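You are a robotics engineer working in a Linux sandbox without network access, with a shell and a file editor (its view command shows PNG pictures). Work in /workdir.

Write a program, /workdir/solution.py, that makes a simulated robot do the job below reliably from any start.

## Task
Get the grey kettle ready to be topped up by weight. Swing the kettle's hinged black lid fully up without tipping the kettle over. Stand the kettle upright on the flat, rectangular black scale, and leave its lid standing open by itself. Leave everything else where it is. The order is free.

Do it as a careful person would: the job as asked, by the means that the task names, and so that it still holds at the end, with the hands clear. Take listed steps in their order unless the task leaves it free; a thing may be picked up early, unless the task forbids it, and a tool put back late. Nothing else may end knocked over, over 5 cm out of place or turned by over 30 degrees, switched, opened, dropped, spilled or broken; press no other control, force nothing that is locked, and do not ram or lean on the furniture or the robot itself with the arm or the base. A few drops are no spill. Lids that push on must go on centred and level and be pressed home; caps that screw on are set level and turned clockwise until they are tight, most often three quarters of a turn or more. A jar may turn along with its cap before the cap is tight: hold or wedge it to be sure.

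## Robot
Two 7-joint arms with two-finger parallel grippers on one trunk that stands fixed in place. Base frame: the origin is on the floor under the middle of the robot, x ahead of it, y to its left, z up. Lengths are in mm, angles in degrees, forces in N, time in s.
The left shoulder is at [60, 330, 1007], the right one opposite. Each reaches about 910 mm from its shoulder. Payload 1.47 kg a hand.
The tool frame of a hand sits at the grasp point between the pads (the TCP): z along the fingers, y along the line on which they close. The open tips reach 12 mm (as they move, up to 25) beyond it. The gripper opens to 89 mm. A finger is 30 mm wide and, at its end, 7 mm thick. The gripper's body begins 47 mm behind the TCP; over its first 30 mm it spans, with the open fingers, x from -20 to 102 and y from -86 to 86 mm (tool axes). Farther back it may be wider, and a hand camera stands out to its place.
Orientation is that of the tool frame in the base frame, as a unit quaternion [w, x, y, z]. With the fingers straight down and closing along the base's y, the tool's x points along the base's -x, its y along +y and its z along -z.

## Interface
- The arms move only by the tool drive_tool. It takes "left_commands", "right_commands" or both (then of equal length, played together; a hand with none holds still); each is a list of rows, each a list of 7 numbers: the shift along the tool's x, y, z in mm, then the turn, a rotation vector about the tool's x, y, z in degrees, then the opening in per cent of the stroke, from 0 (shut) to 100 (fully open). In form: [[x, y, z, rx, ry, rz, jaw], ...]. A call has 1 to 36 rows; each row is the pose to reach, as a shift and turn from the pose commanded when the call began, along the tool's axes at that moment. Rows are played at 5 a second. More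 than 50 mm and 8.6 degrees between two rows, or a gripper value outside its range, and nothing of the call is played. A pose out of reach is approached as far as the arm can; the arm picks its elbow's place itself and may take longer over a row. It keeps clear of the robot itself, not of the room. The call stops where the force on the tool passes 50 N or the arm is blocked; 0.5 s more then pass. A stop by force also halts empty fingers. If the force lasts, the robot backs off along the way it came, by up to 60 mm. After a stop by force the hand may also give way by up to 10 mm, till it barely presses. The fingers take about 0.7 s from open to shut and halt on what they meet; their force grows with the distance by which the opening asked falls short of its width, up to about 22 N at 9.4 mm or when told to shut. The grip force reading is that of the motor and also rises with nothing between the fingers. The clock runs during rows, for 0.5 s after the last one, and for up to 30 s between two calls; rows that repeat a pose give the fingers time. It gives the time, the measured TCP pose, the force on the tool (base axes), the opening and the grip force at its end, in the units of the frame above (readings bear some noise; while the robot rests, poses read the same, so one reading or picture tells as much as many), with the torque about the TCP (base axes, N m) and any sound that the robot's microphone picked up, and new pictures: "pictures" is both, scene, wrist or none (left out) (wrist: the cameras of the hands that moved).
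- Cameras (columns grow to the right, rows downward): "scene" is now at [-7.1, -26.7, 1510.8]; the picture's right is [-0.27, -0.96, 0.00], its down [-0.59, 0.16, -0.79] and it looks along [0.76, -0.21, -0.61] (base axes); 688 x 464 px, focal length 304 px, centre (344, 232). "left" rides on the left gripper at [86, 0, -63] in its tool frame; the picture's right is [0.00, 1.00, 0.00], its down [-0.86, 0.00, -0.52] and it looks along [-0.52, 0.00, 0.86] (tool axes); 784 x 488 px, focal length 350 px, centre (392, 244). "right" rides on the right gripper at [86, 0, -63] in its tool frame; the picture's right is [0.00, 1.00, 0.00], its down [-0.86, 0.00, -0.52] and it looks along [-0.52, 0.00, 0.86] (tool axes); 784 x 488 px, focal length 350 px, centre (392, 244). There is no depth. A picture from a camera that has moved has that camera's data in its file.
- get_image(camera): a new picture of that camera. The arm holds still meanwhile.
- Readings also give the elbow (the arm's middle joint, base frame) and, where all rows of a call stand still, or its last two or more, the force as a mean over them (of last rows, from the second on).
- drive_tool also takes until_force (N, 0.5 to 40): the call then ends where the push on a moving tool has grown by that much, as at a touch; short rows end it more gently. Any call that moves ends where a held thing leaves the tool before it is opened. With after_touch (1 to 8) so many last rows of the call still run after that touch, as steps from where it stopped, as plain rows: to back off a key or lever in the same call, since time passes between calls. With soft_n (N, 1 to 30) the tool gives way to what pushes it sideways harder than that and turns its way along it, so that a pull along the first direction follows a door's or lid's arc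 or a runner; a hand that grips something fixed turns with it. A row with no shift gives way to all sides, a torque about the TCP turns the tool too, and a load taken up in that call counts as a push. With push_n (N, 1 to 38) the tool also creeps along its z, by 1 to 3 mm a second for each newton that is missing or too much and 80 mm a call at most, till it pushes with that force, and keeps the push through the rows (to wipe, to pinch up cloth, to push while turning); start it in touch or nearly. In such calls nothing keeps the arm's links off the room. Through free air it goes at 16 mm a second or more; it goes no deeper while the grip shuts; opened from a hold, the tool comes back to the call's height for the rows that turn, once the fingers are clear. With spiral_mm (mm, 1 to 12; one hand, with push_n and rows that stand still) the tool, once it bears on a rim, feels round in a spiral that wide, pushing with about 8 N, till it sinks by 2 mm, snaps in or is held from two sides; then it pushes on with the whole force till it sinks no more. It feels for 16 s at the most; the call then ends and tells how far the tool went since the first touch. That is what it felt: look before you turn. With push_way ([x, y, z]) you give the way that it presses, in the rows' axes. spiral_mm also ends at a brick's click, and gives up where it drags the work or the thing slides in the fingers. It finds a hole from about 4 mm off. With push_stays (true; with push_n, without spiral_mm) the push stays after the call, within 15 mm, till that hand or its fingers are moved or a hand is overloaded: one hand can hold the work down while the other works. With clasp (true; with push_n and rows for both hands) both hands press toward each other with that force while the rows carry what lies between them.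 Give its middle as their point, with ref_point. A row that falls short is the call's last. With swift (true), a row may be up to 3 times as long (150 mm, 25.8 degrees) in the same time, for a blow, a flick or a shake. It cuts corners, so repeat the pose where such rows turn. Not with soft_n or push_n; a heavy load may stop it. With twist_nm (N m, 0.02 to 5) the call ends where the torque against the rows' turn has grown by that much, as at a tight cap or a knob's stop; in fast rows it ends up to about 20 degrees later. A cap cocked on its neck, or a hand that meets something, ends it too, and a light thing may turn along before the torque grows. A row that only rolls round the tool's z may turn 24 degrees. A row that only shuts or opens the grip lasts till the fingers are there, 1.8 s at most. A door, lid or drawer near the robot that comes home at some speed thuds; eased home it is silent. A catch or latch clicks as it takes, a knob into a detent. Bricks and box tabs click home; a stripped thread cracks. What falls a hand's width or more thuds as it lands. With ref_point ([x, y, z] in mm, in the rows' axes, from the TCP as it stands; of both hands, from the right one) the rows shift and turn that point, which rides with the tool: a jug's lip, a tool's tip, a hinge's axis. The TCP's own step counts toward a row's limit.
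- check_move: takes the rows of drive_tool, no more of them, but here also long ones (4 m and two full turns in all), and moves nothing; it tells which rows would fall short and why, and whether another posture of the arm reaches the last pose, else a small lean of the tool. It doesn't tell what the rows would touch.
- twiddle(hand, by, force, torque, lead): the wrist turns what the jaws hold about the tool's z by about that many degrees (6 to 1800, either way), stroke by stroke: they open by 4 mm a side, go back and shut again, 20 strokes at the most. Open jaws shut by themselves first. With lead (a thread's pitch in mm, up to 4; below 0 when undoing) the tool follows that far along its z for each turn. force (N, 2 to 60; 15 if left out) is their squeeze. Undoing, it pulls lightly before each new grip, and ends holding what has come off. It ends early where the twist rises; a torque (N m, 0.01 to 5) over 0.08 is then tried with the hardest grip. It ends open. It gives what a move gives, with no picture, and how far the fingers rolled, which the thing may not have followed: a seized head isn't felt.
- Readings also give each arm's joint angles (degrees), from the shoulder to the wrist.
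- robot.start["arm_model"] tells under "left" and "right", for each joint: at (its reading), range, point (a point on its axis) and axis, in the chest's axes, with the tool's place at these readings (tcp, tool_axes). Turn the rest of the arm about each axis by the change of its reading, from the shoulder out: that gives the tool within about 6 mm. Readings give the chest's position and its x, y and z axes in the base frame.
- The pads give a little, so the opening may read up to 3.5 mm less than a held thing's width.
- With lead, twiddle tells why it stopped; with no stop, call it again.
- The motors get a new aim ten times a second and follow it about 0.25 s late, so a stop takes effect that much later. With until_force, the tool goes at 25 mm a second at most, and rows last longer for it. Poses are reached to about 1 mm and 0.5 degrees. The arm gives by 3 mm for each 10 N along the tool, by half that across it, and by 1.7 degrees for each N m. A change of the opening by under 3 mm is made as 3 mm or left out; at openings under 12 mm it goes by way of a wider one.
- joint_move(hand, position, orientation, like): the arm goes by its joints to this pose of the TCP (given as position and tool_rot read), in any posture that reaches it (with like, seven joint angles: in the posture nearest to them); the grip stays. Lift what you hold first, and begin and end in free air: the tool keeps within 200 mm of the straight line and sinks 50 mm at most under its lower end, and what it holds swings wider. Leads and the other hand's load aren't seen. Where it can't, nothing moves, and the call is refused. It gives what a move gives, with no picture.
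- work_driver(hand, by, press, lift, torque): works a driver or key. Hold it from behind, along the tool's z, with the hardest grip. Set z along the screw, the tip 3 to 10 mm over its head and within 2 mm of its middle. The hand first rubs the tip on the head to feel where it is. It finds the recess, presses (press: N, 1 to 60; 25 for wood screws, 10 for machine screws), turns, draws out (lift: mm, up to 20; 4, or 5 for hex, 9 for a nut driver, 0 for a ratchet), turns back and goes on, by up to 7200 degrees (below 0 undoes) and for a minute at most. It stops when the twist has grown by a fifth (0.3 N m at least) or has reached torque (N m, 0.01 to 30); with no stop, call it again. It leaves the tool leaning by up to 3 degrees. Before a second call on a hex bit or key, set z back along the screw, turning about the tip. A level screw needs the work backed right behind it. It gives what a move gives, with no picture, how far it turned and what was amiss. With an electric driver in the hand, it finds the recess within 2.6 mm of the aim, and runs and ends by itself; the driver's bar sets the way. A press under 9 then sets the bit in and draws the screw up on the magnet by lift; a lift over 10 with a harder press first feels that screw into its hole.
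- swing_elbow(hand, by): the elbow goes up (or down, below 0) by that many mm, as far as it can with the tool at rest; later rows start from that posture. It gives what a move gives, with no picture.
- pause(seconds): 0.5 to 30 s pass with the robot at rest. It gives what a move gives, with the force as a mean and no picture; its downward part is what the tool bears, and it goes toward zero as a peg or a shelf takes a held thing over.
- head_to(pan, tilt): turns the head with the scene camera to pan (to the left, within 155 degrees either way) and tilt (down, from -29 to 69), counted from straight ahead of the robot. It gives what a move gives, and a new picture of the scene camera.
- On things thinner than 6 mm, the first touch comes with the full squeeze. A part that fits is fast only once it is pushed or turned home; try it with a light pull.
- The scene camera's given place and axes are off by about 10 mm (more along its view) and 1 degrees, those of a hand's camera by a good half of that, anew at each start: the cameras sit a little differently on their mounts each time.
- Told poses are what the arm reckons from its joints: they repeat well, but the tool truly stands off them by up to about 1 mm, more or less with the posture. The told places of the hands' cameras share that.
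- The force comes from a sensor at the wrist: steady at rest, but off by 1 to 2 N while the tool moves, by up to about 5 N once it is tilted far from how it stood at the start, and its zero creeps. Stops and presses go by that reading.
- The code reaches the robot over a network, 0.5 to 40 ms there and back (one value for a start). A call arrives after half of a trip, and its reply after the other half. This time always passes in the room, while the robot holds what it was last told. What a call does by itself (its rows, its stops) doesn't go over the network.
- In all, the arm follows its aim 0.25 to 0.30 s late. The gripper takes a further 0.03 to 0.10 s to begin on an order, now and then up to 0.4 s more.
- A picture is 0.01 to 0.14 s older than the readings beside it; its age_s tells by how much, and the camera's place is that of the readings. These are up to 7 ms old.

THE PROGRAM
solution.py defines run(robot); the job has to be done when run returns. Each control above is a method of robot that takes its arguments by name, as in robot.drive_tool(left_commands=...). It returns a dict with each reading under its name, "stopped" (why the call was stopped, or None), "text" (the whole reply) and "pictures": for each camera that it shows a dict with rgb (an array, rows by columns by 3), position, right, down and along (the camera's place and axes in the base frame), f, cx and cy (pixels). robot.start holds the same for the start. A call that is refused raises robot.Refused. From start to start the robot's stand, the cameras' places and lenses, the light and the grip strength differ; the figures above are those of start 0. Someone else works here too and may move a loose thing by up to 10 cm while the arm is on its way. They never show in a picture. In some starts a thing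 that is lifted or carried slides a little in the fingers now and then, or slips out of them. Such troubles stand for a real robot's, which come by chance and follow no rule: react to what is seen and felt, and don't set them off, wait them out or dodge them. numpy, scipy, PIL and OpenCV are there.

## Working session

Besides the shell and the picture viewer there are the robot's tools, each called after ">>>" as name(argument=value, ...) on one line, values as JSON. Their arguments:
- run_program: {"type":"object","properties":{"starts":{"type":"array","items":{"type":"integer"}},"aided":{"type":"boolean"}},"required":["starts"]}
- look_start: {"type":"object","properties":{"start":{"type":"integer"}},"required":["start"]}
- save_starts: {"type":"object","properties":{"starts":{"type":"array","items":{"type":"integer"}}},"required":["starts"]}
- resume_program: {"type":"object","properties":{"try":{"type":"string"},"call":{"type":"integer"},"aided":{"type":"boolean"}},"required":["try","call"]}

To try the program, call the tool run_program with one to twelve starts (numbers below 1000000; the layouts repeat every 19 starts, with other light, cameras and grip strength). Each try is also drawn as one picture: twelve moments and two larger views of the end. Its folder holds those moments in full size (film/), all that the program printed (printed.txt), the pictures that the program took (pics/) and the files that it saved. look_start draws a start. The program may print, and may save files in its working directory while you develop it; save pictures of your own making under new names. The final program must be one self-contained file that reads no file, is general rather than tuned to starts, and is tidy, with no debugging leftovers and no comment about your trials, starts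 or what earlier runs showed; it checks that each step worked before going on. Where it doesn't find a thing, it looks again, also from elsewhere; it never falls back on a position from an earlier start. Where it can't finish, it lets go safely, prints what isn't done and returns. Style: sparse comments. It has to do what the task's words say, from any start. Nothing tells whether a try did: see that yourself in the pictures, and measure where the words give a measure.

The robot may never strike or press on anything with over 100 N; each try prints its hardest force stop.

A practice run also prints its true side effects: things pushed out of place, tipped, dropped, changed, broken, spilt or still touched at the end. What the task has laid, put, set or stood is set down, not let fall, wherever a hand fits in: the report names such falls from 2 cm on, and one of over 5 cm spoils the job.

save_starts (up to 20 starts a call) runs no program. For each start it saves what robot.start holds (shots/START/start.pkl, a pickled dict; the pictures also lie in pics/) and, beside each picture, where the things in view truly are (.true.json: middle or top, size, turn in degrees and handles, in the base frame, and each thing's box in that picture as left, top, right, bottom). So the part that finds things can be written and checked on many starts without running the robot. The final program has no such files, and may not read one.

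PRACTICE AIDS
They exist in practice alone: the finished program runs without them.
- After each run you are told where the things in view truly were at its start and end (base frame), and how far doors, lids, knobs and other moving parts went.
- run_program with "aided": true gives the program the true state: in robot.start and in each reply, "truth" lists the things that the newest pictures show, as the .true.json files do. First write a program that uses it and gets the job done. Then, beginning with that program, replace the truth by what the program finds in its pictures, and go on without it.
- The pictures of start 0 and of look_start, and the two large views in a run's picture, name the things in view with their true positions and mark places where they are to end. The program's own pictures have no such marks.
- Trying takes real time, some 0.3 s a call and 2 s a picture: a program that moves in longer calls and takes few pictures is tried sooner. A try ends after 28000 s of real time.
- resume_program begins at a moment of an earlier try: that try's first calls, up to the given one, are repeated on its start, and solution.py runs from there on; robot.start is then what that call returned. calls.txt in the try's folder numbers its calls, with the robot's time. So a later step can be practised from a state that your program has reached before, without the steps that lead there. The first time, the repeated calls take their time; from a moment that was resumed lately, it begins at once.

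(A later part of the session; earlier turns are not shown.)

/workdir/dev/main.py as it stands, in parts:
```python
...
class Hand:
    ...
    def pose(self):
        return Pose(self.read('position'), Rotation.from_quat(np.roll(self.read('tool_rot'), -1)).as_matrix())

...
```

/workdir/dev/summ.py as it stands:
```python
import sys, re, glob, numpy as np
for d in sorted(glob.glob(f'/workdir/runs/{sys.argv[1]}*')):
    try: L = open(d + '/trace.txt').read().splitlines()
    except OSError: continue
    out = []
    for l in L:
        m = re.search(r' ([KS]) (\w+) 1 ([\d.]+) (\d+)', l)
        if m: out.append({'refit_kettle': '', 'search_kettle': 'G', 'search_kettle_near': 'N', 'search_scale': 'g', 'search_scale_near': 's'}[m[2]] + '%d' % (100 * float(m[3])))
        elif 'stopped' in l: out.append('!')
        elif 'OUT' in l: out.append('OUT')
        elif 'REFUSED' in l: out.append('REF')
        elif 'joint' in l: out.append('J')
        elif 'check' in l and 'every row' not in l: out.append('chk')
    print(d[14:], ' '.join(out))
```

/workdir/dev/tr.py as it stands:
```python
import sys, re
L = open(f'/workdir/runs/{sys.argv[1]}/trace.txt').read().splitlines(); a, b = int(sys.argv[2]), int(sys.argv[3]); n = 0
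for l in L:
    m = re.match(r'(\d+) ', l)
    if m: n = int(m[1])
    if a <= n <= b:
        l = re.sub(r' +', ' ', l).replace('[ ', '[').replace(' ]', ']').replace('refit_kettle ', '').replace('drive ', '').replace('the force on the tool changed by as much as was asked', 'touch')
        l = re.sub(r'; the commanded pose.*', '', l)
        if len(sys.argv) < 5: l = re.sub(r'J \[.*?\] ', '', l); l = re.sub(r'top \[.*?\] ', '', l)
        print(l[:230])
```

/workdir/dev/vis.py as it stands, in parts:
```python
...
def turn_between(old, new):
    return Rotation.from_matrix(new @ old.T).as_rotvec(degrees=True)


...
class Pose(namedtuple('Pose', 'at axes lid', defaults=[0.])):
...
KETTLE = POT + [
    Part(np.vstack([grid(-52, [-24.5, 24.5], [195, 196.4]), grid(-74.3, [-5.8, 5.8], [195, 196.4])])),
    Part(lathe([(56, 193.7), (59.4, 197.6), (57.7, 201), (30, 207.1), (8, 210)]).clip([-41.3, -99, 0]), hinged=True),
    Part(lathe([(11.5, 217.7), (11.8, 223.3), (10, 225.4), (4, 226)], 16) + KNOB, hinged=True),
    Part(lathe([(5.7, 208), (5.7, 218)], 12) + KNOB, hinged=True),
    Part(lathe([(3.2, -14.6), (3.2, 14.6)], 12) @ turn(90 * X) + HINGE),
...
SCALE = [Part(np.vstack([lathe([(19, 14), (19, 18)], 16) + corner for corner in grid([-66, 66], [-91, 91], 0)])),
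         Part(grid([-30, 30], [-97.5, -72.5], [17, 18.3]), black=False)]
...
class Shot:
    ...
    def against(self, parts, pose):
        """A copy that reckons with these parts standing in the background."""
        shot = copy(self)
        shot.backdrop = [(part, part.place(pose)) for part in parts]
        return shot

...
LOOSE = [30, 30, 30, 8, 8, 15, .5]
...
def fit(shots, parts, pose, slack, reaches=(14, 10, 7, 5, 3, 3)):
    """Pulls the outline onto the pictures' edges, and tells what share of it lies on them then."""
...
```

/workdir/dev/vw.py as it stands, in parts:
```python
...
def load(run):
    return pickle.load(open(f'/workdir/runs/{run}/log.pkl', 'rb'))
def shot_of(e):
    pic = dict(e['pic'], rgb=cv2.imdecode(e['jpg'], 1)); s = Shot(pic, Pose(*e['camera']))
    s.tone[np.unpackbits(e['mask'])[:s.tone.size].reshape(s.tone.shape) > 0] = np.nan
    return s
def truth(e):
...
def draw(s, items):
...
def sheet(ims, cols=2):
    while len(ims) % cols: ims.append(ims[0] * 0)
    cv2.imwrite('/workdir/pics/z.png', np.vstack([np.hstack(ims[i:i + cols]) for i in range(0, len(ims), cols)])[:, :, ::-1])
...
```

>>> run_program(starts=[31,30,32,33,36], aided=true)

```text
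start 31: the program ran to its end; ended at 325 s after 231 calls; force stops 0; side effects: none; picture: runs/019_start31/film.png
truly, at the start (base frame, mm): kettle lid middle [651.0, -23.0, 972.0], turned to -0.0 degrees (shut 0.0, open 82.0); kettle middle [652.0, -51.0, 871.0], turned -86.0 degrees; kitchen scale pan top [653.0, 201.0, 791.0], turned -86.0 degrees
truly, at the end (base frame, mm): kettle lid middle [657.0, 149.0, 1047.0], turned to 81.8 degrees (shut 0.0, open 82.0); kettle middle [656.0, 170.0, 889.0], turned -88.0 degrees; kettle switch middle [560.0, 142.0, 813.0], turned to 0.0 degrees (shut 0.0, open 14.0); kitchen scale tare button middle [553.0, 139.0, 792.0], slid to -0.0 (shut 0.0, open 2.0); mug middle [583.0, -365.0, 820.0], turned -121.0 degrees; kitchen scale middle [635.0, 199.0, 782.0], turned -86.0 degrees
truly, parts that move: kettle lid turns from 0 (shut) to 82 (open) degrees: -0 at the start, -0 to 82 on the way, 81.8 at the end; kitchen scale tare button slides from 0 (shut) to 2 (open) mm: -0 at the start, -0 to -0 on the way, -0 at the end; kettle switch turns from 0 (shut) to 14 (open) degrees: -0 at the start, -0 to -0 on the way, 0 at the end; top cutlery unit drawer slides from 0 (shut) to 437 (open) mm: 0 at the start, 0 to 0 on the way, 0 at the end
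state [652.0, -54.0, 871.0] tilt 0 lid 81.9
constructed ('S', -10, -120, 0, 'open') at call 89
state [640.0, 37.0, 877.0] tilt 10 lid 2.9
Done: the kettle stands on the scale with its lid up.
calls 231 t 324.9

start 30: the program ran to its end; ended at 1176 s after 1053 calls; force stops 0; side effects: none; picture: runs/019_start30/film.png
truly, at the start (base frame, mm): kettle lid middle [593.0, -106.0, 972.0], turned to -0.0 degrees (shut 0.0, open 82.0); kettle middle [591.0, -134.0, 871.0], turned -91.0 degrees; kitchen scale pan top [615.0, 117.0, 791.0], turned -91.0 degrees
truly, at the end (base frame, mm): kettle lid middle [750.0, -176.0, 972.0], turned to -0.0 degrees (shut 0.0, open 82.0); kettle middle [744.0, -203.0, 871.0], turned -102.0 degrees; kitchen scale pan top [615.0, 117.0, 791.0], turned -91.0 degrees
truly, parts that move: kettle lid turns from 0 (shut) to 82 (open) degrees: -0 at the start, -0 to -0 on the way, -0 at the end; kettle switch turns from 0 (shut) to 14 (open) degrees: -0 at the start, -0 to -0 on the way, 0 at the end; kitchen scale tare button slides from 0 (shut) to 2 (open) mm: -0 at the start, -0 to -0 on the way, -0 at the end; top cutlery unit drawer slides from 0 (shut) to 437 (open) mm: 0 at the start, 0 to 0 on the way, 0 at the end
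constructed ('A', 740, -170, 8) at call 119
Setback: the kettle does not get to its place.
state [676.0, -186.0, 871.0] tilt 0 lid -0.0
constructed ('A', 740, -170, 8) at call 237
Setback: the kettle does not get to its place.
state [710.0, -184.0, 871.0] tilt 0 lid -0.0
constructed ('A', 740, -170, 8) at call 358
Setback: the kettle does not get to its place.
state [729.0, -188.0, 871.0] tilt 0 lid -0.0
constructed ('A', 740, -170, 8) at call 482
Setback: the kettle does not get to its place.
state [737.0, -195.0, 871.0] tilt 0 lid -0.0
constructed ('A', 740, -170, 8) at call 606
Setback: the kettle does not get to its place.
state [740.0, -200.0, 871.0] tilt 0 lid -0.0
constructed ('A', 740, -170, 8) at call 730
Setback: the kettle does not get to its place.
state [741.0, -201.0, 871.0] tilt 0 lid -0.0
constructed ('A', 740, -170, 8) at call 852
Setback: the kettle does not get to its place.
state [735.0, -200.0, 871.0] tilt 0 lid -0.0
constructed ('A', 740, -170, 8) at call 976
Setback: the kettle does not get to its place.
state [744.0, -203.0, 871.0] tilt 0 lid -0.0
constructed ('A', 740, -170, 8) at call 1001
Setback: the kettle is not as it was.
state [744.0, -203.0, 871.0] tilt 0 lid -0.0
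constructed ('A', 740, -170, 8) at call 1026
Setback: the kettle is not as it was.
state [744.0, -203.0, 871.0] tilt 0 lid -0.0
constructed ('A', 740, -170, 8) at call 1047
Setback: the kettle is not as it was.
state [744.0, -203.0, 871.0] tilt 0 lid -0.0
Not done: the lid is not up and the kettle is not on the scale.
calls 1053 t 1176.2

start 32: the program ran to its end; ended at 226 s after 152 calls; force stops 0; side effects: none; picture: runs/019_start32/film.png
truly, at the start (base frame, mm): kettle lid middle [581.0, -59.0, 972.0], turned to -0.0 degrees (shut 0.0, open 82.0); kettle middle [580.0, -87.0, 871.0], turned -91.0 degrees; kitchen scale pan top [603.0, 164.0, 791.0], turned -91.0 degrees; kettle switch middle [483.0, -108.0, 795.0], turned to -0.0 degrees (shut 0.0, open 14.0); kitchen scale tare button middle [498.0, 112.0, 792.0], slid to -0.0 (shut 0.0, open 2.0)
truly, at the end (base frame, mm): kettle lid middle [604.0, 114.0, 1047.0], turned to 81.8 degrees (shut 0.0, open 82.0); kettle middle [604.0, 136.0, 889.0], turned -91.0 degrees; kettle switch middle [507.0, 114.0, 813.0], turned to 0.0 degrees (shut 0.0, open 14.0); kitchen scale tare button middle [498.0, 112.0, 792.0], slid to -0.0 (shut 0.0, open 2.0); kitchen scale middle [585.0, 165.0, 782.0], turned -91.0 degrees; mug middle [483.0, -393.0, 820.0], turned -126.0 degrees
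truly, parts that move: kettle lid turns from 0 (shut) to 82 (open) degrees: -0 at the start, -0 to 81.8 on the way, 81.8 at the end; kettle switch turns from 0 (shut) to 14 (open) degrees: -0 at the start, -0 to -0 on the way, 0 at the end; kitchen scale tare button slides from 0 (shut) to 2 (open) mm: -0 at the start, -0 to -0 on the way, -0 at the end; top cutlery unit drawer slides from 0 (shut) to 437 (open) mm: 0 at the start, 0 to 0 on the way, 0 at the end
constructed ('A', 485, -70, -8) at call 59
state [481.0, -105.0, 871.0] tilt 0 lid -0.0
Done: the kettle stands on the scale with its lid up.
calls 152 t 226.4

start 33: the program ran to its end; ended at 328 s after 244 calls; force stops 0; side effects: none; picture: runs/019_start33/film.png
truly, at the start (base frame, mm): kettle lid middle [608.0, -109.0, 972.0], turned to -0.0 degrees (shut 0.0, open 82.0); kettle middle [608.0, -137.0, 871.0], turned -89.0 degrees; kitchen scale pan top [621.0, 115.0, 791.0], turned -89.0 degrees
truly, at the end (base frame, mm): kettle lid middle [625.0, 61.0, 1047.0], turned to 82.0 degrees (shut 0.0, open 82.0); kettle middle [624.0, 82.0, 889.0], turned -89.0 degrees; kettle switch middle [528.0, 57.0, 813.0], turned to 0.0 degrees (shut 0.0, open 14.0); kitchen scale tare button middle [518.0, 58.0, 792.0], slid to -0.0 (shut 0.0, open 2.0); mug middle [523.0, -447.0, 820.0], turned -124.0 degrees; kitchen scale middle [603.0, 115.0, 782.0], turned -89.0 degrees
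truly, parts that move: kettle lid turns from 0 (shut) to 82 (open) degrees: -0 at the start, -0 to 82 on the way, 82 at the end; kettle switch turns from 0 (shut) to 14 (open) degrees: -0 at the start, -0 to -0 on the way, 0 at the end; kitchen scale tare button slides from 0 (shut) to 2 (open) mm: -0 at the start, -0 to -0 on the way, -0 at the end; top cutlery unit drawer slides from 0 (shut) to 437 (open) mm: 0 at the start, 0 to 0 on the way, 0 at the end
constructed ('S', 0, -100, 0) at call 17
Setback: the kettle is not as it was.
state [626.0, -215.0, 871.0] tilt 0 lid -0.0
constructed ('S', 0, -100, 0) at call 100
state [603.0, -44.0, 877.0] tilt 10 lid -0.0
Done: the kettle stands on the scale with its lid up.
calls 244 t 327.9

start 36: the program ran to its end; ended at 291 s after 207 calls; force stops 0; side effects: none; picture: runs/019_start36/film.png
truly, at the start (base frame, mm): kettle lid middle [595.0, -115.0, 972.0], turned to -0.0 degrees (shut 0.0, open 82.0); kettle middle [594.0, -143.0, 871.0], turned -91.0 degrees; kitchen scale pan top [614.0, 108.0, 791.0], turned -91.0 degrees
truly, at the end (base frame, mm): kettle lid middle [613.0, 54.0, 1047.0], turned to 81.8 degrees (shut 0.0, open 82.0); kettle middle [614.0, 76.0, 889.0], turned -92.0 degrees; kettle switch middle [516.0, 55.0, 813.0], turned to 0.0 degrees (shut 0.0, open 14.0); kitchen scale tare button middle [510.0, 54.0, 792.0], slid to -0.0 (shut 0.0, open 2.0); mug middle [501.0, -451.0, 820.0], turned -126.0 degrees; kitchen scale middle [596.0, 108.0, 782.0], turned -91.0 degrees
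truly, parts that move: kettle lid turns from 0 (shut) to 82 (open) degrees: -0 at the start, -0 to 82 on the way, 81.8 at the end; kettle switch turns from 0 (shut) to 14 (open) degrees: -0 at the start, -0 to -0 on the way, 0 at the end; kitchen scale tare button slides from 0 (shut) to 2 (open) mm: -0 at the start, -0 to -0 on the way, -0 at the end; top cutlery unit drawer slides from 0 (shut) to 437 (open) mm: 0 at the start, 0 to 0 on the way, 0 at the end
constructed ('S', 15, -70, 10) at call 55
state [629.0, -25.0, 879.0] tilt 16 lid -0.0
Done: the kettle stands on the scale with its lid up.
calls 207 t 290.6
```

```bash
cd /workdir; python3 dev/summ.py 019 | cut -c1-520; python3 dev/tr.py 019_start30 15 36 j | cut -c1-200 | grep -v "^ S \|pause"; echo ...;  python3 dev/tr.py 019_start30 360 384 j | cut -c1-220 | grep -v "^ S \|pause"; echo ...; python3 dev/tr.py 019_start30 979 1001 j | cut -c1-220 | grep -v "^ S \|pause"
```

```text
019_start30 G92 G89 g100 g100 J 85 85 82 75 62 s100 81 s100 82 OUT s100 80 OUT s100 80 OUT s100 81 OUT s100 80 OUT s100 80 OUT s100 79 OUT s100 79 OUT s100 80 OUT s100 79 OUT s100 77 OUT s100 79 OUT s100 80 OUT s100 77 OUT s100 77 OUT s100 77 OUT s100 79 OUT s100 80 OUT s100 77 ! N85 N87 s91 s86 J 83 chk 81 74 74 63 s100 79 OUT s100 79 OUT s100 77 OUT s100 76 OUT s100 78 OUT s100 77 OUT s100 78 OUT s100 77 OUT s100 77 OUT s100 76 OUT s100 78 OUT s100 76 OUT s100 76 OUT s100 78 OUT s100 76 OUT s100 76 OUT s100 76 OU
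019_start31 G93 G93 g100 g100 J J 98 94 94 92 ! 95 80 N83 N93 s97 s94 J 87 91 86 88 82 s100 80 s100 71 s98 71 ! N88 N85 s94 s100 J 91 86 79 85 76 s100 79 s96 73 s100 79 ! N90 N84 s78 s94 J J 98 87 87 89 ! 90 71 N82 N93 s87 s92 J 91 91 88 89 83 s100 79 s100 73 s99 70 s99 65 s99 67 s100 67 ! N94 N98 s100 s100
019_start32 G87 G92 g100 g92 J 91 95 89 89 70 s100 74 s100 86 s100 83 ! N91 N80 s74 s98 J J 96 89 89 88 ! 91 76 N85 N89 s100 s100 J 90 93 91 87 80 OUT s100 79 s100 72 s99 65 s100 67 s96 70 s100 76 ! N93 N99 s98 s100
019_start33 G34 G91 g100 g97 J 90 93 92 22 N85 N81 s74 s88 J 89 87 83 82 72 s100 82 s100 83 s100 82 s100 73 s99 76 s99 76 s100 78 ! N89 N88 s94 s92 J 92 88 86 84 77 s100 80 s100 73 s100 74 ! N89 N86 s80 s96 J J 97 93 93 91 ! 95 78 N84 N91 s100 s93 J 91 89 92 84 79 s100 82 s100 80 s100 83 s99 83 s99 77 s100 72 ! N97 N98 s98 s95
019_start36 G33 G93 g100 g100 J 86 86 85 77 72 s100 80 s100 78 s100 85 s98 91 ! N88 N85 s89 s91 J 90 82 82 71 66 s100 80 s100 83 s100 77 s100 77 ! N85 N82 s79 s92 J J 98 93 93 92 ! 95 82 N84 N92 s77 s87 J 85 86 84 84 74 s100 78 s100 79 s100 79 s100 79 s99 79 s96 75 s100 79 ! N95 N98 s97 s74
15 left t 26.0 [587.1 -188.2 953.2] J [90 53 -47 87 -75 40 40] F [0.8 1.1 2.4] w 52.7 
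 K 1 0.62 141 [592.8 -99.7 773.1] tilt 0.6 lid 0.0 err [0.9 2.8 0.1] top [2.5 1.2 0.1] [0.4 0.5 -0.3] low 772 true tilt 0 low 773 lid -0.0 0.7
18 left t 29.1 [586.3 -188.1 952.2] J [90 53 -47 87 -75 40 40] F [0.7 -0.5 2.4] w 26.0 
19 right t 33.3 [452.4 106.2 1218.5] J [18 -10 28 105 4 38 0] F [-0.2 -0.3 0.] w 88.8 
20 left t 35.3 [587. -187.8 984.9] J [90 49 -48 87 -75 40 37] F [0.7 1. -6.6] w 26.0 
 K 1 0.81 150 [592.1 -105.7 804.8] tilt 1.2 lid 0.0 err [-0.2 -2.7 4.8] top [-2. 1.1 4.8] [-1.1 -0.5 0.5] low 803 true tilt 2 low 800 lid -0.0 0.9
24 left t 41.7 [649. -241.9 982.2] J [70 71 -37 42 -55 55 12] F [0.7 0.9 -6.4] w 26.0 
 K 1 0.82 141 [641.7 -156.1 803.7] tilt 0.2 lid 0.0 err [-1.8 0.2 2.7] top [-1.3 0.2 2.7] [-0. 0.2 0.6] low 803 true tilt 1 low 801 lid -0.0 0.9
28 left t 45.4 [667.4 -245.3 980.9] J [62 81 -36 21 -50 60 4] F [0.8 1.2 -6.4] w 26.0 OUT 
 K 1 0.8 139 [660.7 -159. 802.6] tilt 0.2 lid 0.0 err [-0.5 1.2 2.6] top [-0.5 0.6 2.6] [0.2 0. 0.6] low 802 true tilt 1 low 800 lid -0.0 0.9
32 left t 48.4 [667. -245.2 980.9] J [62 81 -36 21 -50 59 4] F [0.9 1.3 -6.5] w 26.0 OUT 
 K 1 0.8 138 [660.2 -158.9 802.7] tilt 0.2 lid 0.0 err [-1.5 1.3 2.7] top [-1.6 0.5 2.7] [0.2 -0. 0.7] low 802 true tilt 1 low 800 lid -0.0 0.9
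36 left t 51.4 [667.7 -245.2 981.5] J [62 81 -37 21 -49 59 4] F [1.2 1.4 -6.2] w 26.0 OUT 
...
360 joint left t 388.4 [329.8 170.4 1252.1] J [58 -22 -18 88 -7 112 -141] F [-0.4 0.2 0.2] w 88.8 
361 left t 389.3 [330. 169.7 1239.6] J [58 -23 -18 92 -7 110 -141] F [-0.2 0. 0.2] w 88.8 
362 right t 393.7 [328.9 -170.2 1240.3] J [72 -26 -25 92 -12 111 -136] F [-0.2 0.2 0.1] w 88.8 
 K search_kettle_near 1 0.86 55 [723.6 -156.5 766.6] tilt 0.8 lid 0.0 err [-1.5 0.3 -6.4] top [0.1 -1.9 -6.4] [0.6 0.5 0.4] low 766 true tilt 0 low 773 lid -0.0 1.0
 K search_kettle_near 1 0.95 127 [729.1 -156.9 772.3] tilt 0.1 lid 0.1 err [4. -0.1 -0.7] top [4.2 -0.3 -0.7] [0. 0.1 -0.1] low 772 true tilt 0 low 773 lid -0.0 1.0
365 right t 400.7 [580.4 -456.8 1221.3] J [55 -21 -74 101 39 64 -80] F [-0.1 0. 0.1] w 88.8 
366 left t 401.6 [330. 169.9 1252.2] J [58 -22 -18 88 -7 112 -141] F [-0.3 0.1 0.2] w 53.5 
367 joint left t 404.7 [562.3 -196.5 1252.4] J [53 30 9 54 -58 66 -24] F [0.3 0.9 1.2] w 53.5 
368 left t 406.3 [562.6 -195.5 1161.8] J [52 25 7 74 -63 56 -10] F [0.3 0.9 1.2] w 53.5 
 K 1 0.82 205 [724.9 -157.9 771.4] tilt 0.1 lid 0.2 err [-0.2 -1.1 -1.6] top [0.2 -1. -1.6] [-0.1 0.1 -0.3] low 771 true tilt 0 low 773 lid -0.0 0.2
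370 check left hand would fall short: row 1 (row 1: the arm is stretched; short by 70.0 mm and 6.0 degrees; no clear posture reaches the last pose from here)
371 check left hand would fall short: row 1 (row 1: the arm is stretched; short by 38.0 mm and 3.0 degrees; no clear posture reaches the last pose from here)
372 check left hand would fall short: row 1 (row 1: the arm is stretched; short by 12.0 mm and 1.0 degrees; no clear posture reaches the last pose from here)
373 check every row is in reach
374 left t 408.3 [553.8 -195. 1062.] J [50 20 0 97 -100 28 22] F [-0.5 0.9 1.5] w 53.5 
 K 1 0.79 210 [725.9 -157.8 771.9] tilt 0.0 lid 0.2 err [0.8 -1. -1.1] top [0.7 -1. -1.1] [-0. -0. -0.4] low 772 true tilt 0 low 773 lid -0.0 0.2
376 left t 411.0 [592.3 -215.9 981.] J [53 36 -1 91 -123 43 48] F [-0.2 1.1 2.2] w 53.5 
 K 1 0.71 232 [726.9 -157.4 772.2] tilt 0.0 lid 0.1 err [1.8 -0.6 -0.8] top [1.8 -0.5 -0.8] [-0. -0. -0.7] low 772 true tilt 0 low 773 lid -0.0 0.3
378 left t 416.3 [673.4 -233.8 961.7] J [50 53 0 66 -112 43 35] F [0.2 1.4 2.3] w 53.5 
 K 1 0.8 215 [727.3 -157.1 771.9] tilt 0.2 lid 0.0 err [2.2 -0.4 -1.1] top [1.9 0.4 -1.1] [-0.2 -0.1 -0.8] low 772 true tilt 0 low 773 lid -0.0 0.5
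380 left t 420.1 [733.2 -241.5 952.] J [45 71 3 39 -106 38 22] F [0. 1.2 2.2] w 53.5 
 K 1 0.7 172 [725.9 -155. 773.4] tilt 0.7 lid 0.0 err [0.8 1.8 0.4] top [0. -0.5 0.4] [0.6 -0.2 -0.3] low 772 true tilt 0 low 773 lid -0.0 0.7
383 left t 423.2 [733. -241.7 951.7] J [45 71 3 39 -106 38 22] F [-0.5 1.1 2.2] w 26.5 
384 right t 428.0 [451.2 109.4 1213.2] J [27 -9 21 106 0 37 4] F [-0.3 0.5 -0.1] w 88.8 
...
979 left t 1062.2 [330.4 399.5 1240.5] J [49 -38 -31 95 -20 117 -166] F [-0.8 -0.1 0.3] w 88.8 
980 right t 1066.6 [330. -400. 1240.1] J [47 -37 -30 95 -20 117 -168] F [-0.1 0.5 -0.2] w 88.8 
 K search_kettle_near 1 0.91 84 [749.8 -173. 765.7] tilt 0.8 lid 0.0 err [-0.7 -0.6 -7.3] top [1.9 -1.9 -7.3] [0.4 0.7 0.2] low 765 true tilt 0 low 773 lid -0.0 1.2
 K search_kettle_near 1 0.99 94 [753.1 -171.6 772.6] tilt 0.3 lid 0.1 err [2.6 0.8 -0.4] top [1.6 1.4 -0.4] [-0.2 -0.3 0.4] low 772 true tilt 0 low 773 lid -0.0 1.1
983 right t 1073.4 [603.2 -472.1 1222.4] J [73 -10 -101 94 51 72 -86] F [-0.4 0.9 -0.2] w 88.8 
984 left t 1074.4 [330. 399.2 1251.6] J [51 -37 -32 92 -21 119 -166] F [-0.7 -0.2 0.2] w 52.7 
985 joint left t 1077.8 [582.5 -157.8 1251.6] J [32 16 20 78 -48 39 -38] F [-1.1 0.3 1.2] w 52.7 
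986 left t 1079.2 [582.5 -157.3 1162.4] J [33 15 16 91 -60 29 -24] F [-1.1 0.3 1.1] w 52.7 
 K 1 0.86 217 [750. -173.6 771.5] tilt 0.1 lid 0.1 err [-0.5 -1.2 -1.5] top [-0.4 -1. -1.5] [-0.1 0. -0.1] low 771 true tilt 0 low 773 lid -0.0 0.3
988 check left hand would fall short: row 1 (row 1: the arm is stretched; short by 13.0 mm and 1.0 degrees; no clear posture reaches the last pose from here)
989 check every row is in reach
990 left t 1081.2 [569.3 -180.9 1062.3] J [39 20 8 97 -110 20 26] F [-1.5 0.5 1.4] w 52.7 
 K 1 0.8 211 [751.2 -174. 772.2] tilt 0.2 lid 0.1 err [0.7 -1.5 -0.8] top [0.4 -1. -0.8] [-0.1 -0.1 -0.3] low 772 true tilt 0 low 773 lid -0.0 0.3
992 left t 1083.2 [600. -211.5 981.7] J [44 35 9 92 -134 41 50] F [-1. 0.6 2.1] w 52.7 
 K 1 0.75 237 [751.1 -173.4 772.2] tilt 0.3 lid 0.3 err [0.6 -1. -0.8] top [1.2 -0.4 -0.9] [-0.2 0.2 -0.4] low 772 true tilt 0 low 773 lid -0.0 0.3
994 left t 1087.6 [673.4 -240.3 960.8] J [43 53 9 67 -122 41 36] F [-0.7 0.7 2.1] w 52.7 
 K 1 0.75 210 [751.7 -172.5 772.3] tilt 0.1 lid 0.0 err [1.2 -0. -0.7] top [1.3 0.2 -0.7] [-0.1 0. -0.] low 772 true tilt 0 low 773 lid -0.0 0.5
996 left t 1091.3 [731.3 -255.8 952.3] J [41 73 13 36 -114 34 20] F [-0.9 0.7 2.2] w 52.7 
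 K 1 0.66 155 [761.6 -173.1 773.1] tilt 0.7 lid 0.0 err [11.1 -0.6 0.1] top [8.9 -1.6 0.] [0.3 -0.6 -3.9] low 772 true tilt 0 low 773 lid -0.0 0.7
998 left t 1093.5 [673.5 -239.8 961.4] J [44 53 8 67 -121 41 37] F [-0.7 0.8 2.6] w 52.7 
999 left t 1094.9 [600. -211.9 981.3] J [45 35 7 92 -133 40 50] F [-1. 0.6 2.1] w 52.7 
1000 left t 1096.4 [569.1 -180.6 1062.2] J [40 20 6 97 -111 20 26] F [-1.2 0.2 1.5] w 52.7 
1001 left t 1098.0 [582.3 -158. 1162.3] J [35 15 13 91 -58 28 -25] F [-1.2 0.4 1.] w 52.7 
1001 CONSTRUCTED ('A', 740, -170, 8)
```

```bash
cd /workdir; export OMP_NUM_THREADS=1 OPENBLAS_NUM_THREADS=1; grep -B3 -A3 OUT runs/019_start32/trace.txt | cut -c1-170; echo; python3 dev/tr.py 019_start31 60 89 | cut -c1-170 | grep -v "^ S "; python3 dev/tr.py 019_start31 185 215 | cut -c1-170 | grep "^ K"; cat dev/vw.py
```

```text
      K refit_kettle 1 0.8 207 [484.4 -74.7 772.8] tilt 0.3 lid 81.9 err [-1.2 -0.7 -0.2] top [-0.3 -0.2 -0.2] [-0.1  0.2  0.7] low 772 true tilt 0 low 773 lid 81.8 0.8
108 pause [-1.4 -0.8 -1.3]
109 drive left t 164.6 [ 470.  -158.3  952.3] J [ 96  30 -34 112 -95  54  51] F [-1.2 -0.8 -1.5] w 25.6   
110 drive right t 169.1 [ 439.   138.7 1216.7] J [-110  -41  108   32 -124  -77  171] F [ 0.1 -0.2 -0.6] w 88.8  OUT 
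111 drive left t 172.1 [ 470.6 -158.   985.5] J [  44   24   26  113 -108   74   43] F [ -1.3  -1.  -10.6] w 25.6   
114 pause [ -1.2  -0.8 -10.4]
      S search_scale_near 1 1.0 116 [587.  167.4 769. ] tilt 0.0 lid 0.0 err [ 2.   3.1 -4. ] true [603.0, 164.0] 0.1

60 left t 92.2 [642.4 -6.1 984.2] F [0.2 0.4 -7.8] w 25.1 
63 pause [0.4 0.4 -7.9]
 K 1 0.71 241 [639.6 79.3 804.1] tilt 0.2 lid 82.0 err [-2.5 1.8 0.1] [-0. 0.2 1.5] low 804 true tilt 0 low 804 lid 81.8 1.0
64 pause [0.5 0.4 -7.8]
65 left t 98.1 [643.3 -6.8 968.3] F [0.4 0.8 -6.5] w 25.1 stopped in row 11 (left hand): touch
66 pause [0.6 0.7 -7.2]
67 left t 100.0 [643.2 -7.5 968.4] F [0.3 -0.8 -3.2] w 25.1 
68 pause [0.5 -1.3 -2.1]
69 left t 102.0 [643. -7.3 967.6] F [0.3 -1.1 -0.9] w 25.1 
70 pause [0.4 -1.3 -0.5]
71 left t 103.9 [643.2 -8.9 966.5] F [0.7 -1.2 0.7] w 25.1 
72 pause [0.5 -1.2 0.8]
73 left t 107.0 [642.4 -9.8 965.4] F [1.1 -1.7 0.6] w 53.5 
74 pause [1. -1.8 0.3]
75 left t 109.0 [643.5 -13.4 963.4] F [0.4 -0.8 -1.2] w 54.1 
76 pause [1. -1.9 -0.1]
77 left t 111.0 [644.7 -17.6 961.6] F [0.1 -1.5 -0.6] w 54.1 
78 pause [-0.5 -1.7 0.6]
79 left t 113.1 [642.3 -22.4 961.3] F [0.3 0.6 1.2] w 53.5 
80 pause [0.2 0.5 1.4]
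81 left t 116.2 [622.7 -24.7 963.] F [0.7 1. 1.] w 53.5 
82 pause [0.7 0.9 1.]
83 left t 118.6 [602.8 -28.1 965.5] F [0.5 0.7 1.] w 53.5 
84 pause [0.4 0.7 1.1]
85 left t 120.9 [583.3 -31.1 968.3] F [-0.1 0.7 1.1] w 53.5 
86 right t 125.3 [504.3 -323.9 1223.4] F [-0.9 0. 0.7] w 88.8 
87 left t 126.8 [505.9 -13.9 1014.1] F [0.2 0.2 0.8] w 53.5 
88 left t 128.2 [472.3 8.2 1094.6] F [0.3 0.2 1.1] w 53.5 
89 left t 129.7 [478.1 45.7 1194.5] F [0.2 0.3 0.7] w 53.5 
89 CONSTRUCTED ('S', -10, -120, 0, 'open')
 mount left [3.8 -9.5 2.5] [0.1 0.1 -0.1] 1.0 81
 K search_kettle_near 1 0.88 234 [637.4 88.8 787.6] tilt 10.5 lid 0.9 err [-0.2 29. 26.6] [10.5 0.3 0.4] low 773 true tilt 10 low 761 lid 2.9 1.1
 K search_kettle_near 1 0.85 117 [633.4 87. 787.6] tilt 10.3 lid 0.4 err [-4.2 27.1 26.6] [10.3 0.6 0.] low 774 true tilt 10 low 761 lid 2.9 1.0
 K 1 0.79 204 [652. -14.8 804.7] tilt 0.3 lid 81.9 err [-0.1 0.7 -0.3] [0.3 -0.2 0.4] low 804 true tilt 0 low 805 lid 81.9 1.0
 K 1 0.73 212 [647. 34.3 803.4] tilt 1.1 lid 82.0 err [-4.4 -0.7 -1.6] [-0.4 1. 1.8] low 802 true tilt 0 low 805 lid 81.9 1.0
 K 1 0.7 231 [653.1 86.2 805.5] tilt 0.7 lid 82.0 err [-0.5 2.2 1.5] [0.5 -0.4 1.5] low 805 true tilt 1 low 804 lid 81.9 1.0
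 K 1 0.65 247 [649.9 135.9 803.6] tilt 0.2 lid 82.0 err [-2. 0.9 -0.4] [-0. 0.2 1.8] low 803 true tilt 1 low 804 lid 81.9 1.0
 K 1 0.67 260 [652.1 185.8 805.] tilt 0.2 lid 82.0 err [-1.2 0.8 1.] [0.2 -0.1 1.7] low 805 true tilt 1 low 804 lid 81.9 0.9
 K 1 0.67 242 [651.9 201.2 803.2] tilt 0.4 lid 82.0 err [-1.9 -0.8 0.2] [-0.3 -0.1 1.7] low 803 true tilt 1 low 803 lid 81.9 0.9
import sys, pickle, importlib; sys.path.insert(0, '/workdir')
import numpy as np, cv2
sys.path.insert(0, '/workdir/dev')
from vis import *
np.set_printoptions(precision=1, suppress=True, linewidth=170)
def load(run):
    return pickle.load(open(f'/workdir/runs/{run}/log.pkl', 'rb'))
def shot_of(e):
    pic = dict(e['pic'], rgb=cv2.imdecode(e['jpg'], 1)); s = Shot(pic, Pose(*e['camera']))
    s.tone[np.unpackbits(e['mask'])[:s.tone.size].reshape(s.tone.shape) > 0] = np.nan
    return s
def truth(e):
    k, l = e['T']['kettle'], e['T']['kettle lid']; v = np.array(l['axis']); v = v / np.linalg.norm(v)
    if k['tilt'] == 0:
        a = (np.arctan2(-v[0], v[1]) + np.radians(k['yaw'])) / 2; u = np.array([np.cos(a), np.sin(a), 0])
        o = (np.array(l['pivot']) - 58.3 * u + np.array(k['centre']) - 28.2 * u) / 2 - 3.3 * u; o[2] = k['foot_top_z'][0]
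        return Pose(o, np.column_stack([u, np.cross(Z, u), Z]), l['now'])
    d = np.array(l['pivot']) - k['centre']; d = d - v * (d @ v); d /= np.linalg.norm(d)
    a = np.arctan2(30.1, 100.9); w = np.cross(v, d); z = d * np.cos(a) - w * np.sin(a)
    R = np.column_stack([np.cross(v, z), v, z]); return Pose(np.array(l['pivot']) - R @ HINGE, R, l['now'])
def scale_truth(e):
    s = e['T']['kitchen scale pan']; R = turn(s['yaw'] * Z); return Pose(np.array(s['top']) - R @ PAN, R)
def lowest(k): return (k @ FOOT)[:, 2].min()
def draw(s, items):
    im = (255 * (s.picture['rgb'] / 255) ** .6).astype('u1')
    cv2.drawContours(im, cv2.findContours(np.isnan(s.tone).astype('u1'), cv2.RETR_LIST, 1)[0], -1, (60, 60, 255), 1)
    for parts, pose in items:
        p, n, _ = s.outline(parts, pose, 5)
        if not len(p): continue
        px = s.project(p); vis = np.isfinite(s.tone_at(px[:, None] + np.array([[-3], [3]]) * n[:, None])).all(1)
        off, found = s.edges(px, n, 3)
        for (u, v), a, b, c in zip(px, vis, found, off):
            if a: cv2.circle(im, (int(u + .5), int(v + .5)), 1, (0, 255, 0) if b and abs(c) < 1.8 else (255, 255, 0) if b else (255, 0, 0), -1)
    return im
def sheet(ims, cols=2):
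    while len(ims) % cols: ims.append(ims[0] * 0)
    cv2.imwrite('/workdir/pics/z.png', np.vstack([np.hstack(ims[i:i + cols]) for i in range(0, len(ims), cols)])[:, :, ::-1])
if __name__ == '__main__':
    L = load(sys.argv[1]); ims = []
    for n in map(int, sys.argv[2:]):
        i = [e['n'] for e in L].index(n); e = L[i]; s = shot_of(e)
        nxt = next((x for x in L[i + 1:] if x['n'] > n + 1), None)
        K = Pose(*nxt['kettle']) if nxt else refit_kettle(s, [truth(e)]).pose
        ims.append(draw(s, [(KETTLE, K)] + ([(SCALE, Pose(*e['scale']))] if e['scale'] and 0 else [])))
    sheet(ims)
```

```bash
cd /workdir; export OMP_NUM_THREADS=1 OPENBLAS_NUM_THREADS=1; grep " right t" runs/019_start32/trace.txt | sed 's/  */ /g' | cut -c1-125; python3 - <<'E'
import sys; sys.path.insert(0,'/workdir/dev')
from vw import *
L = load('019_start31'); ims = []
print([(e['n'], e['side']) for e in L if e['n'] > 190])
for e in L:
    if e['n'] in (194,195,196,197, 202, 203, 204, 205):
        s = shot_of(e).against(SCALE, Pose(*e['scale'])); ims.append(draw(s, [(KETTLE, truth(e))]))
        m = fit([s], KETTLE, truth(e), LOOSE); print(e['n'], e['side'], m.share, m.count, m.pose.at - truth(e).at, turn_between(truth(e).axes, m.pose.axes))
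sheet(ims)
E
```

```text
3 drive right t 8.8 [ 428.4 -354.5 1221.3] J [ 14 -49 -29 133 32 58 -67] F [-0.3 -0.1 0.2] w 88.8 
19 drive right t 34.9 [ 440.5 156.1 1219.3] J [-1 -4 52 99 -4 39 10] F [0. 0.1 0.3] w 88.8 
56 drive right t 83.2 [ 428.4 -354.5 1221.5] J [ 15 -49 -29 133 31 58 -66] F [ 0.2 -0.1 0.5] w 88.8 
65 drive right t 98.6 [ 428.3 -354.8 1252.3] J [ 16 -48 -29 128 31 60 -64] F [ 0.1 -0.2 0.3] w 48.8 
66 joint right t 101.1 [ 374.8 -68.2 1251.4] J [ 103 -26 -31 97 -43 98 -107] F [-0.1 -0.1 0.1] w 48.8 
67 drive right t 102.7 [ 374.1 -68.3 1152.5] J [101 -33 -32 117 -46 86 -98] F [ 0. -0.3 0.3] w 48.8 
70 drive right t 104.7 [ 449.8 -56.3 1073.8] J [ 103 -24 -48 121 -49 69 -101] F [-0.3 -0.1 0. ] w 48.8 
81 drive right t 118.4 [ 484. -60.9 1013.4] J [ 103 -17 -58 125 -48 55 -102] F [-0.3 0. 0.4] w 48.8 
83 drive right t 120.5 [ 483.6 -60.7 1013.8] J [ 103 -17 -58 125 -48 55 -102] F [-1.4 -1.4 2.3] w 24.0 
84 drive right t 126.0 [ 468. -166.2 1050.9] J [ 85 -36 -93 157 -69 -43 -91] F [-2.7 0. 4. ] w 24.0 
85 drive right t 127.6 [ 468.6 -166.2 1051.1] J [ 85 -36 -94 157 -69 -43 -92] F [-0.2 0. 0.4] w 48.8 
86 drive right t 128.8 [ 437.4 -205. 1055.5] J [ 69 -38 -89 158 -86 -42 -79] F [-0.3 -0.1 0.8] w 48.8 
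87 drive right t 130.4 [ 438.1 -204.2 1172.8] J [ 50 -36 -59 142 -103 -41 -37] F [-0.1 -0.2 0.3] w 48.8 
91 drive right t 137.7 [ 335.5 -374.3 1223.5] J [ -7 -24 -35 114 -133 -83 90] F [ 0. -0.2 0.4] w 88.8 
94 drive right t 140.8 [ 335.6 -374.1 1222.2] J [ -7 -24 -35 114 -133 -82 89] F [-0.3 0.1 0.3] w 88.8 
110 drive right t 169.1 [ 439. 138.7 1216.7] J [-110 -41 108 32 -124 -77 171] F [ 0.1 -0.2 -0.6] w 88.8 OUT 
147 drive right t 221.9 [ 336.2 -374.7 1221.5] J [ -19 -22 -27 115 -129 -86 85] F [-0.5 -0.2 0.6] w 88.8 
[(193, 'left'), (194, 'right'), (197, 'left'), (198, 'right'), (201, 'left'), (202, 'right'), (205, 'left'), (206, 'right'), (209, 'left'), (210, 'right'), (230, 'left'), (231, 'right')]
194 right 0.7662337662337663 59 [-2.7 -1.1 -4.6] [-0.4  1.1 -0.7]
197 left 0.9186602870813397 192 [ 0.   0.2 -0.5] [ 0.2 -0.1  0.3]
202 right 0.9272727272727272 153 [-2.4  2.6 -4.8] [0.6 0.6 0.9]
205 left 0.8909952606635071 188 [1.2 1.7 0.6] [ 0.8 -0.2  0.3]
```

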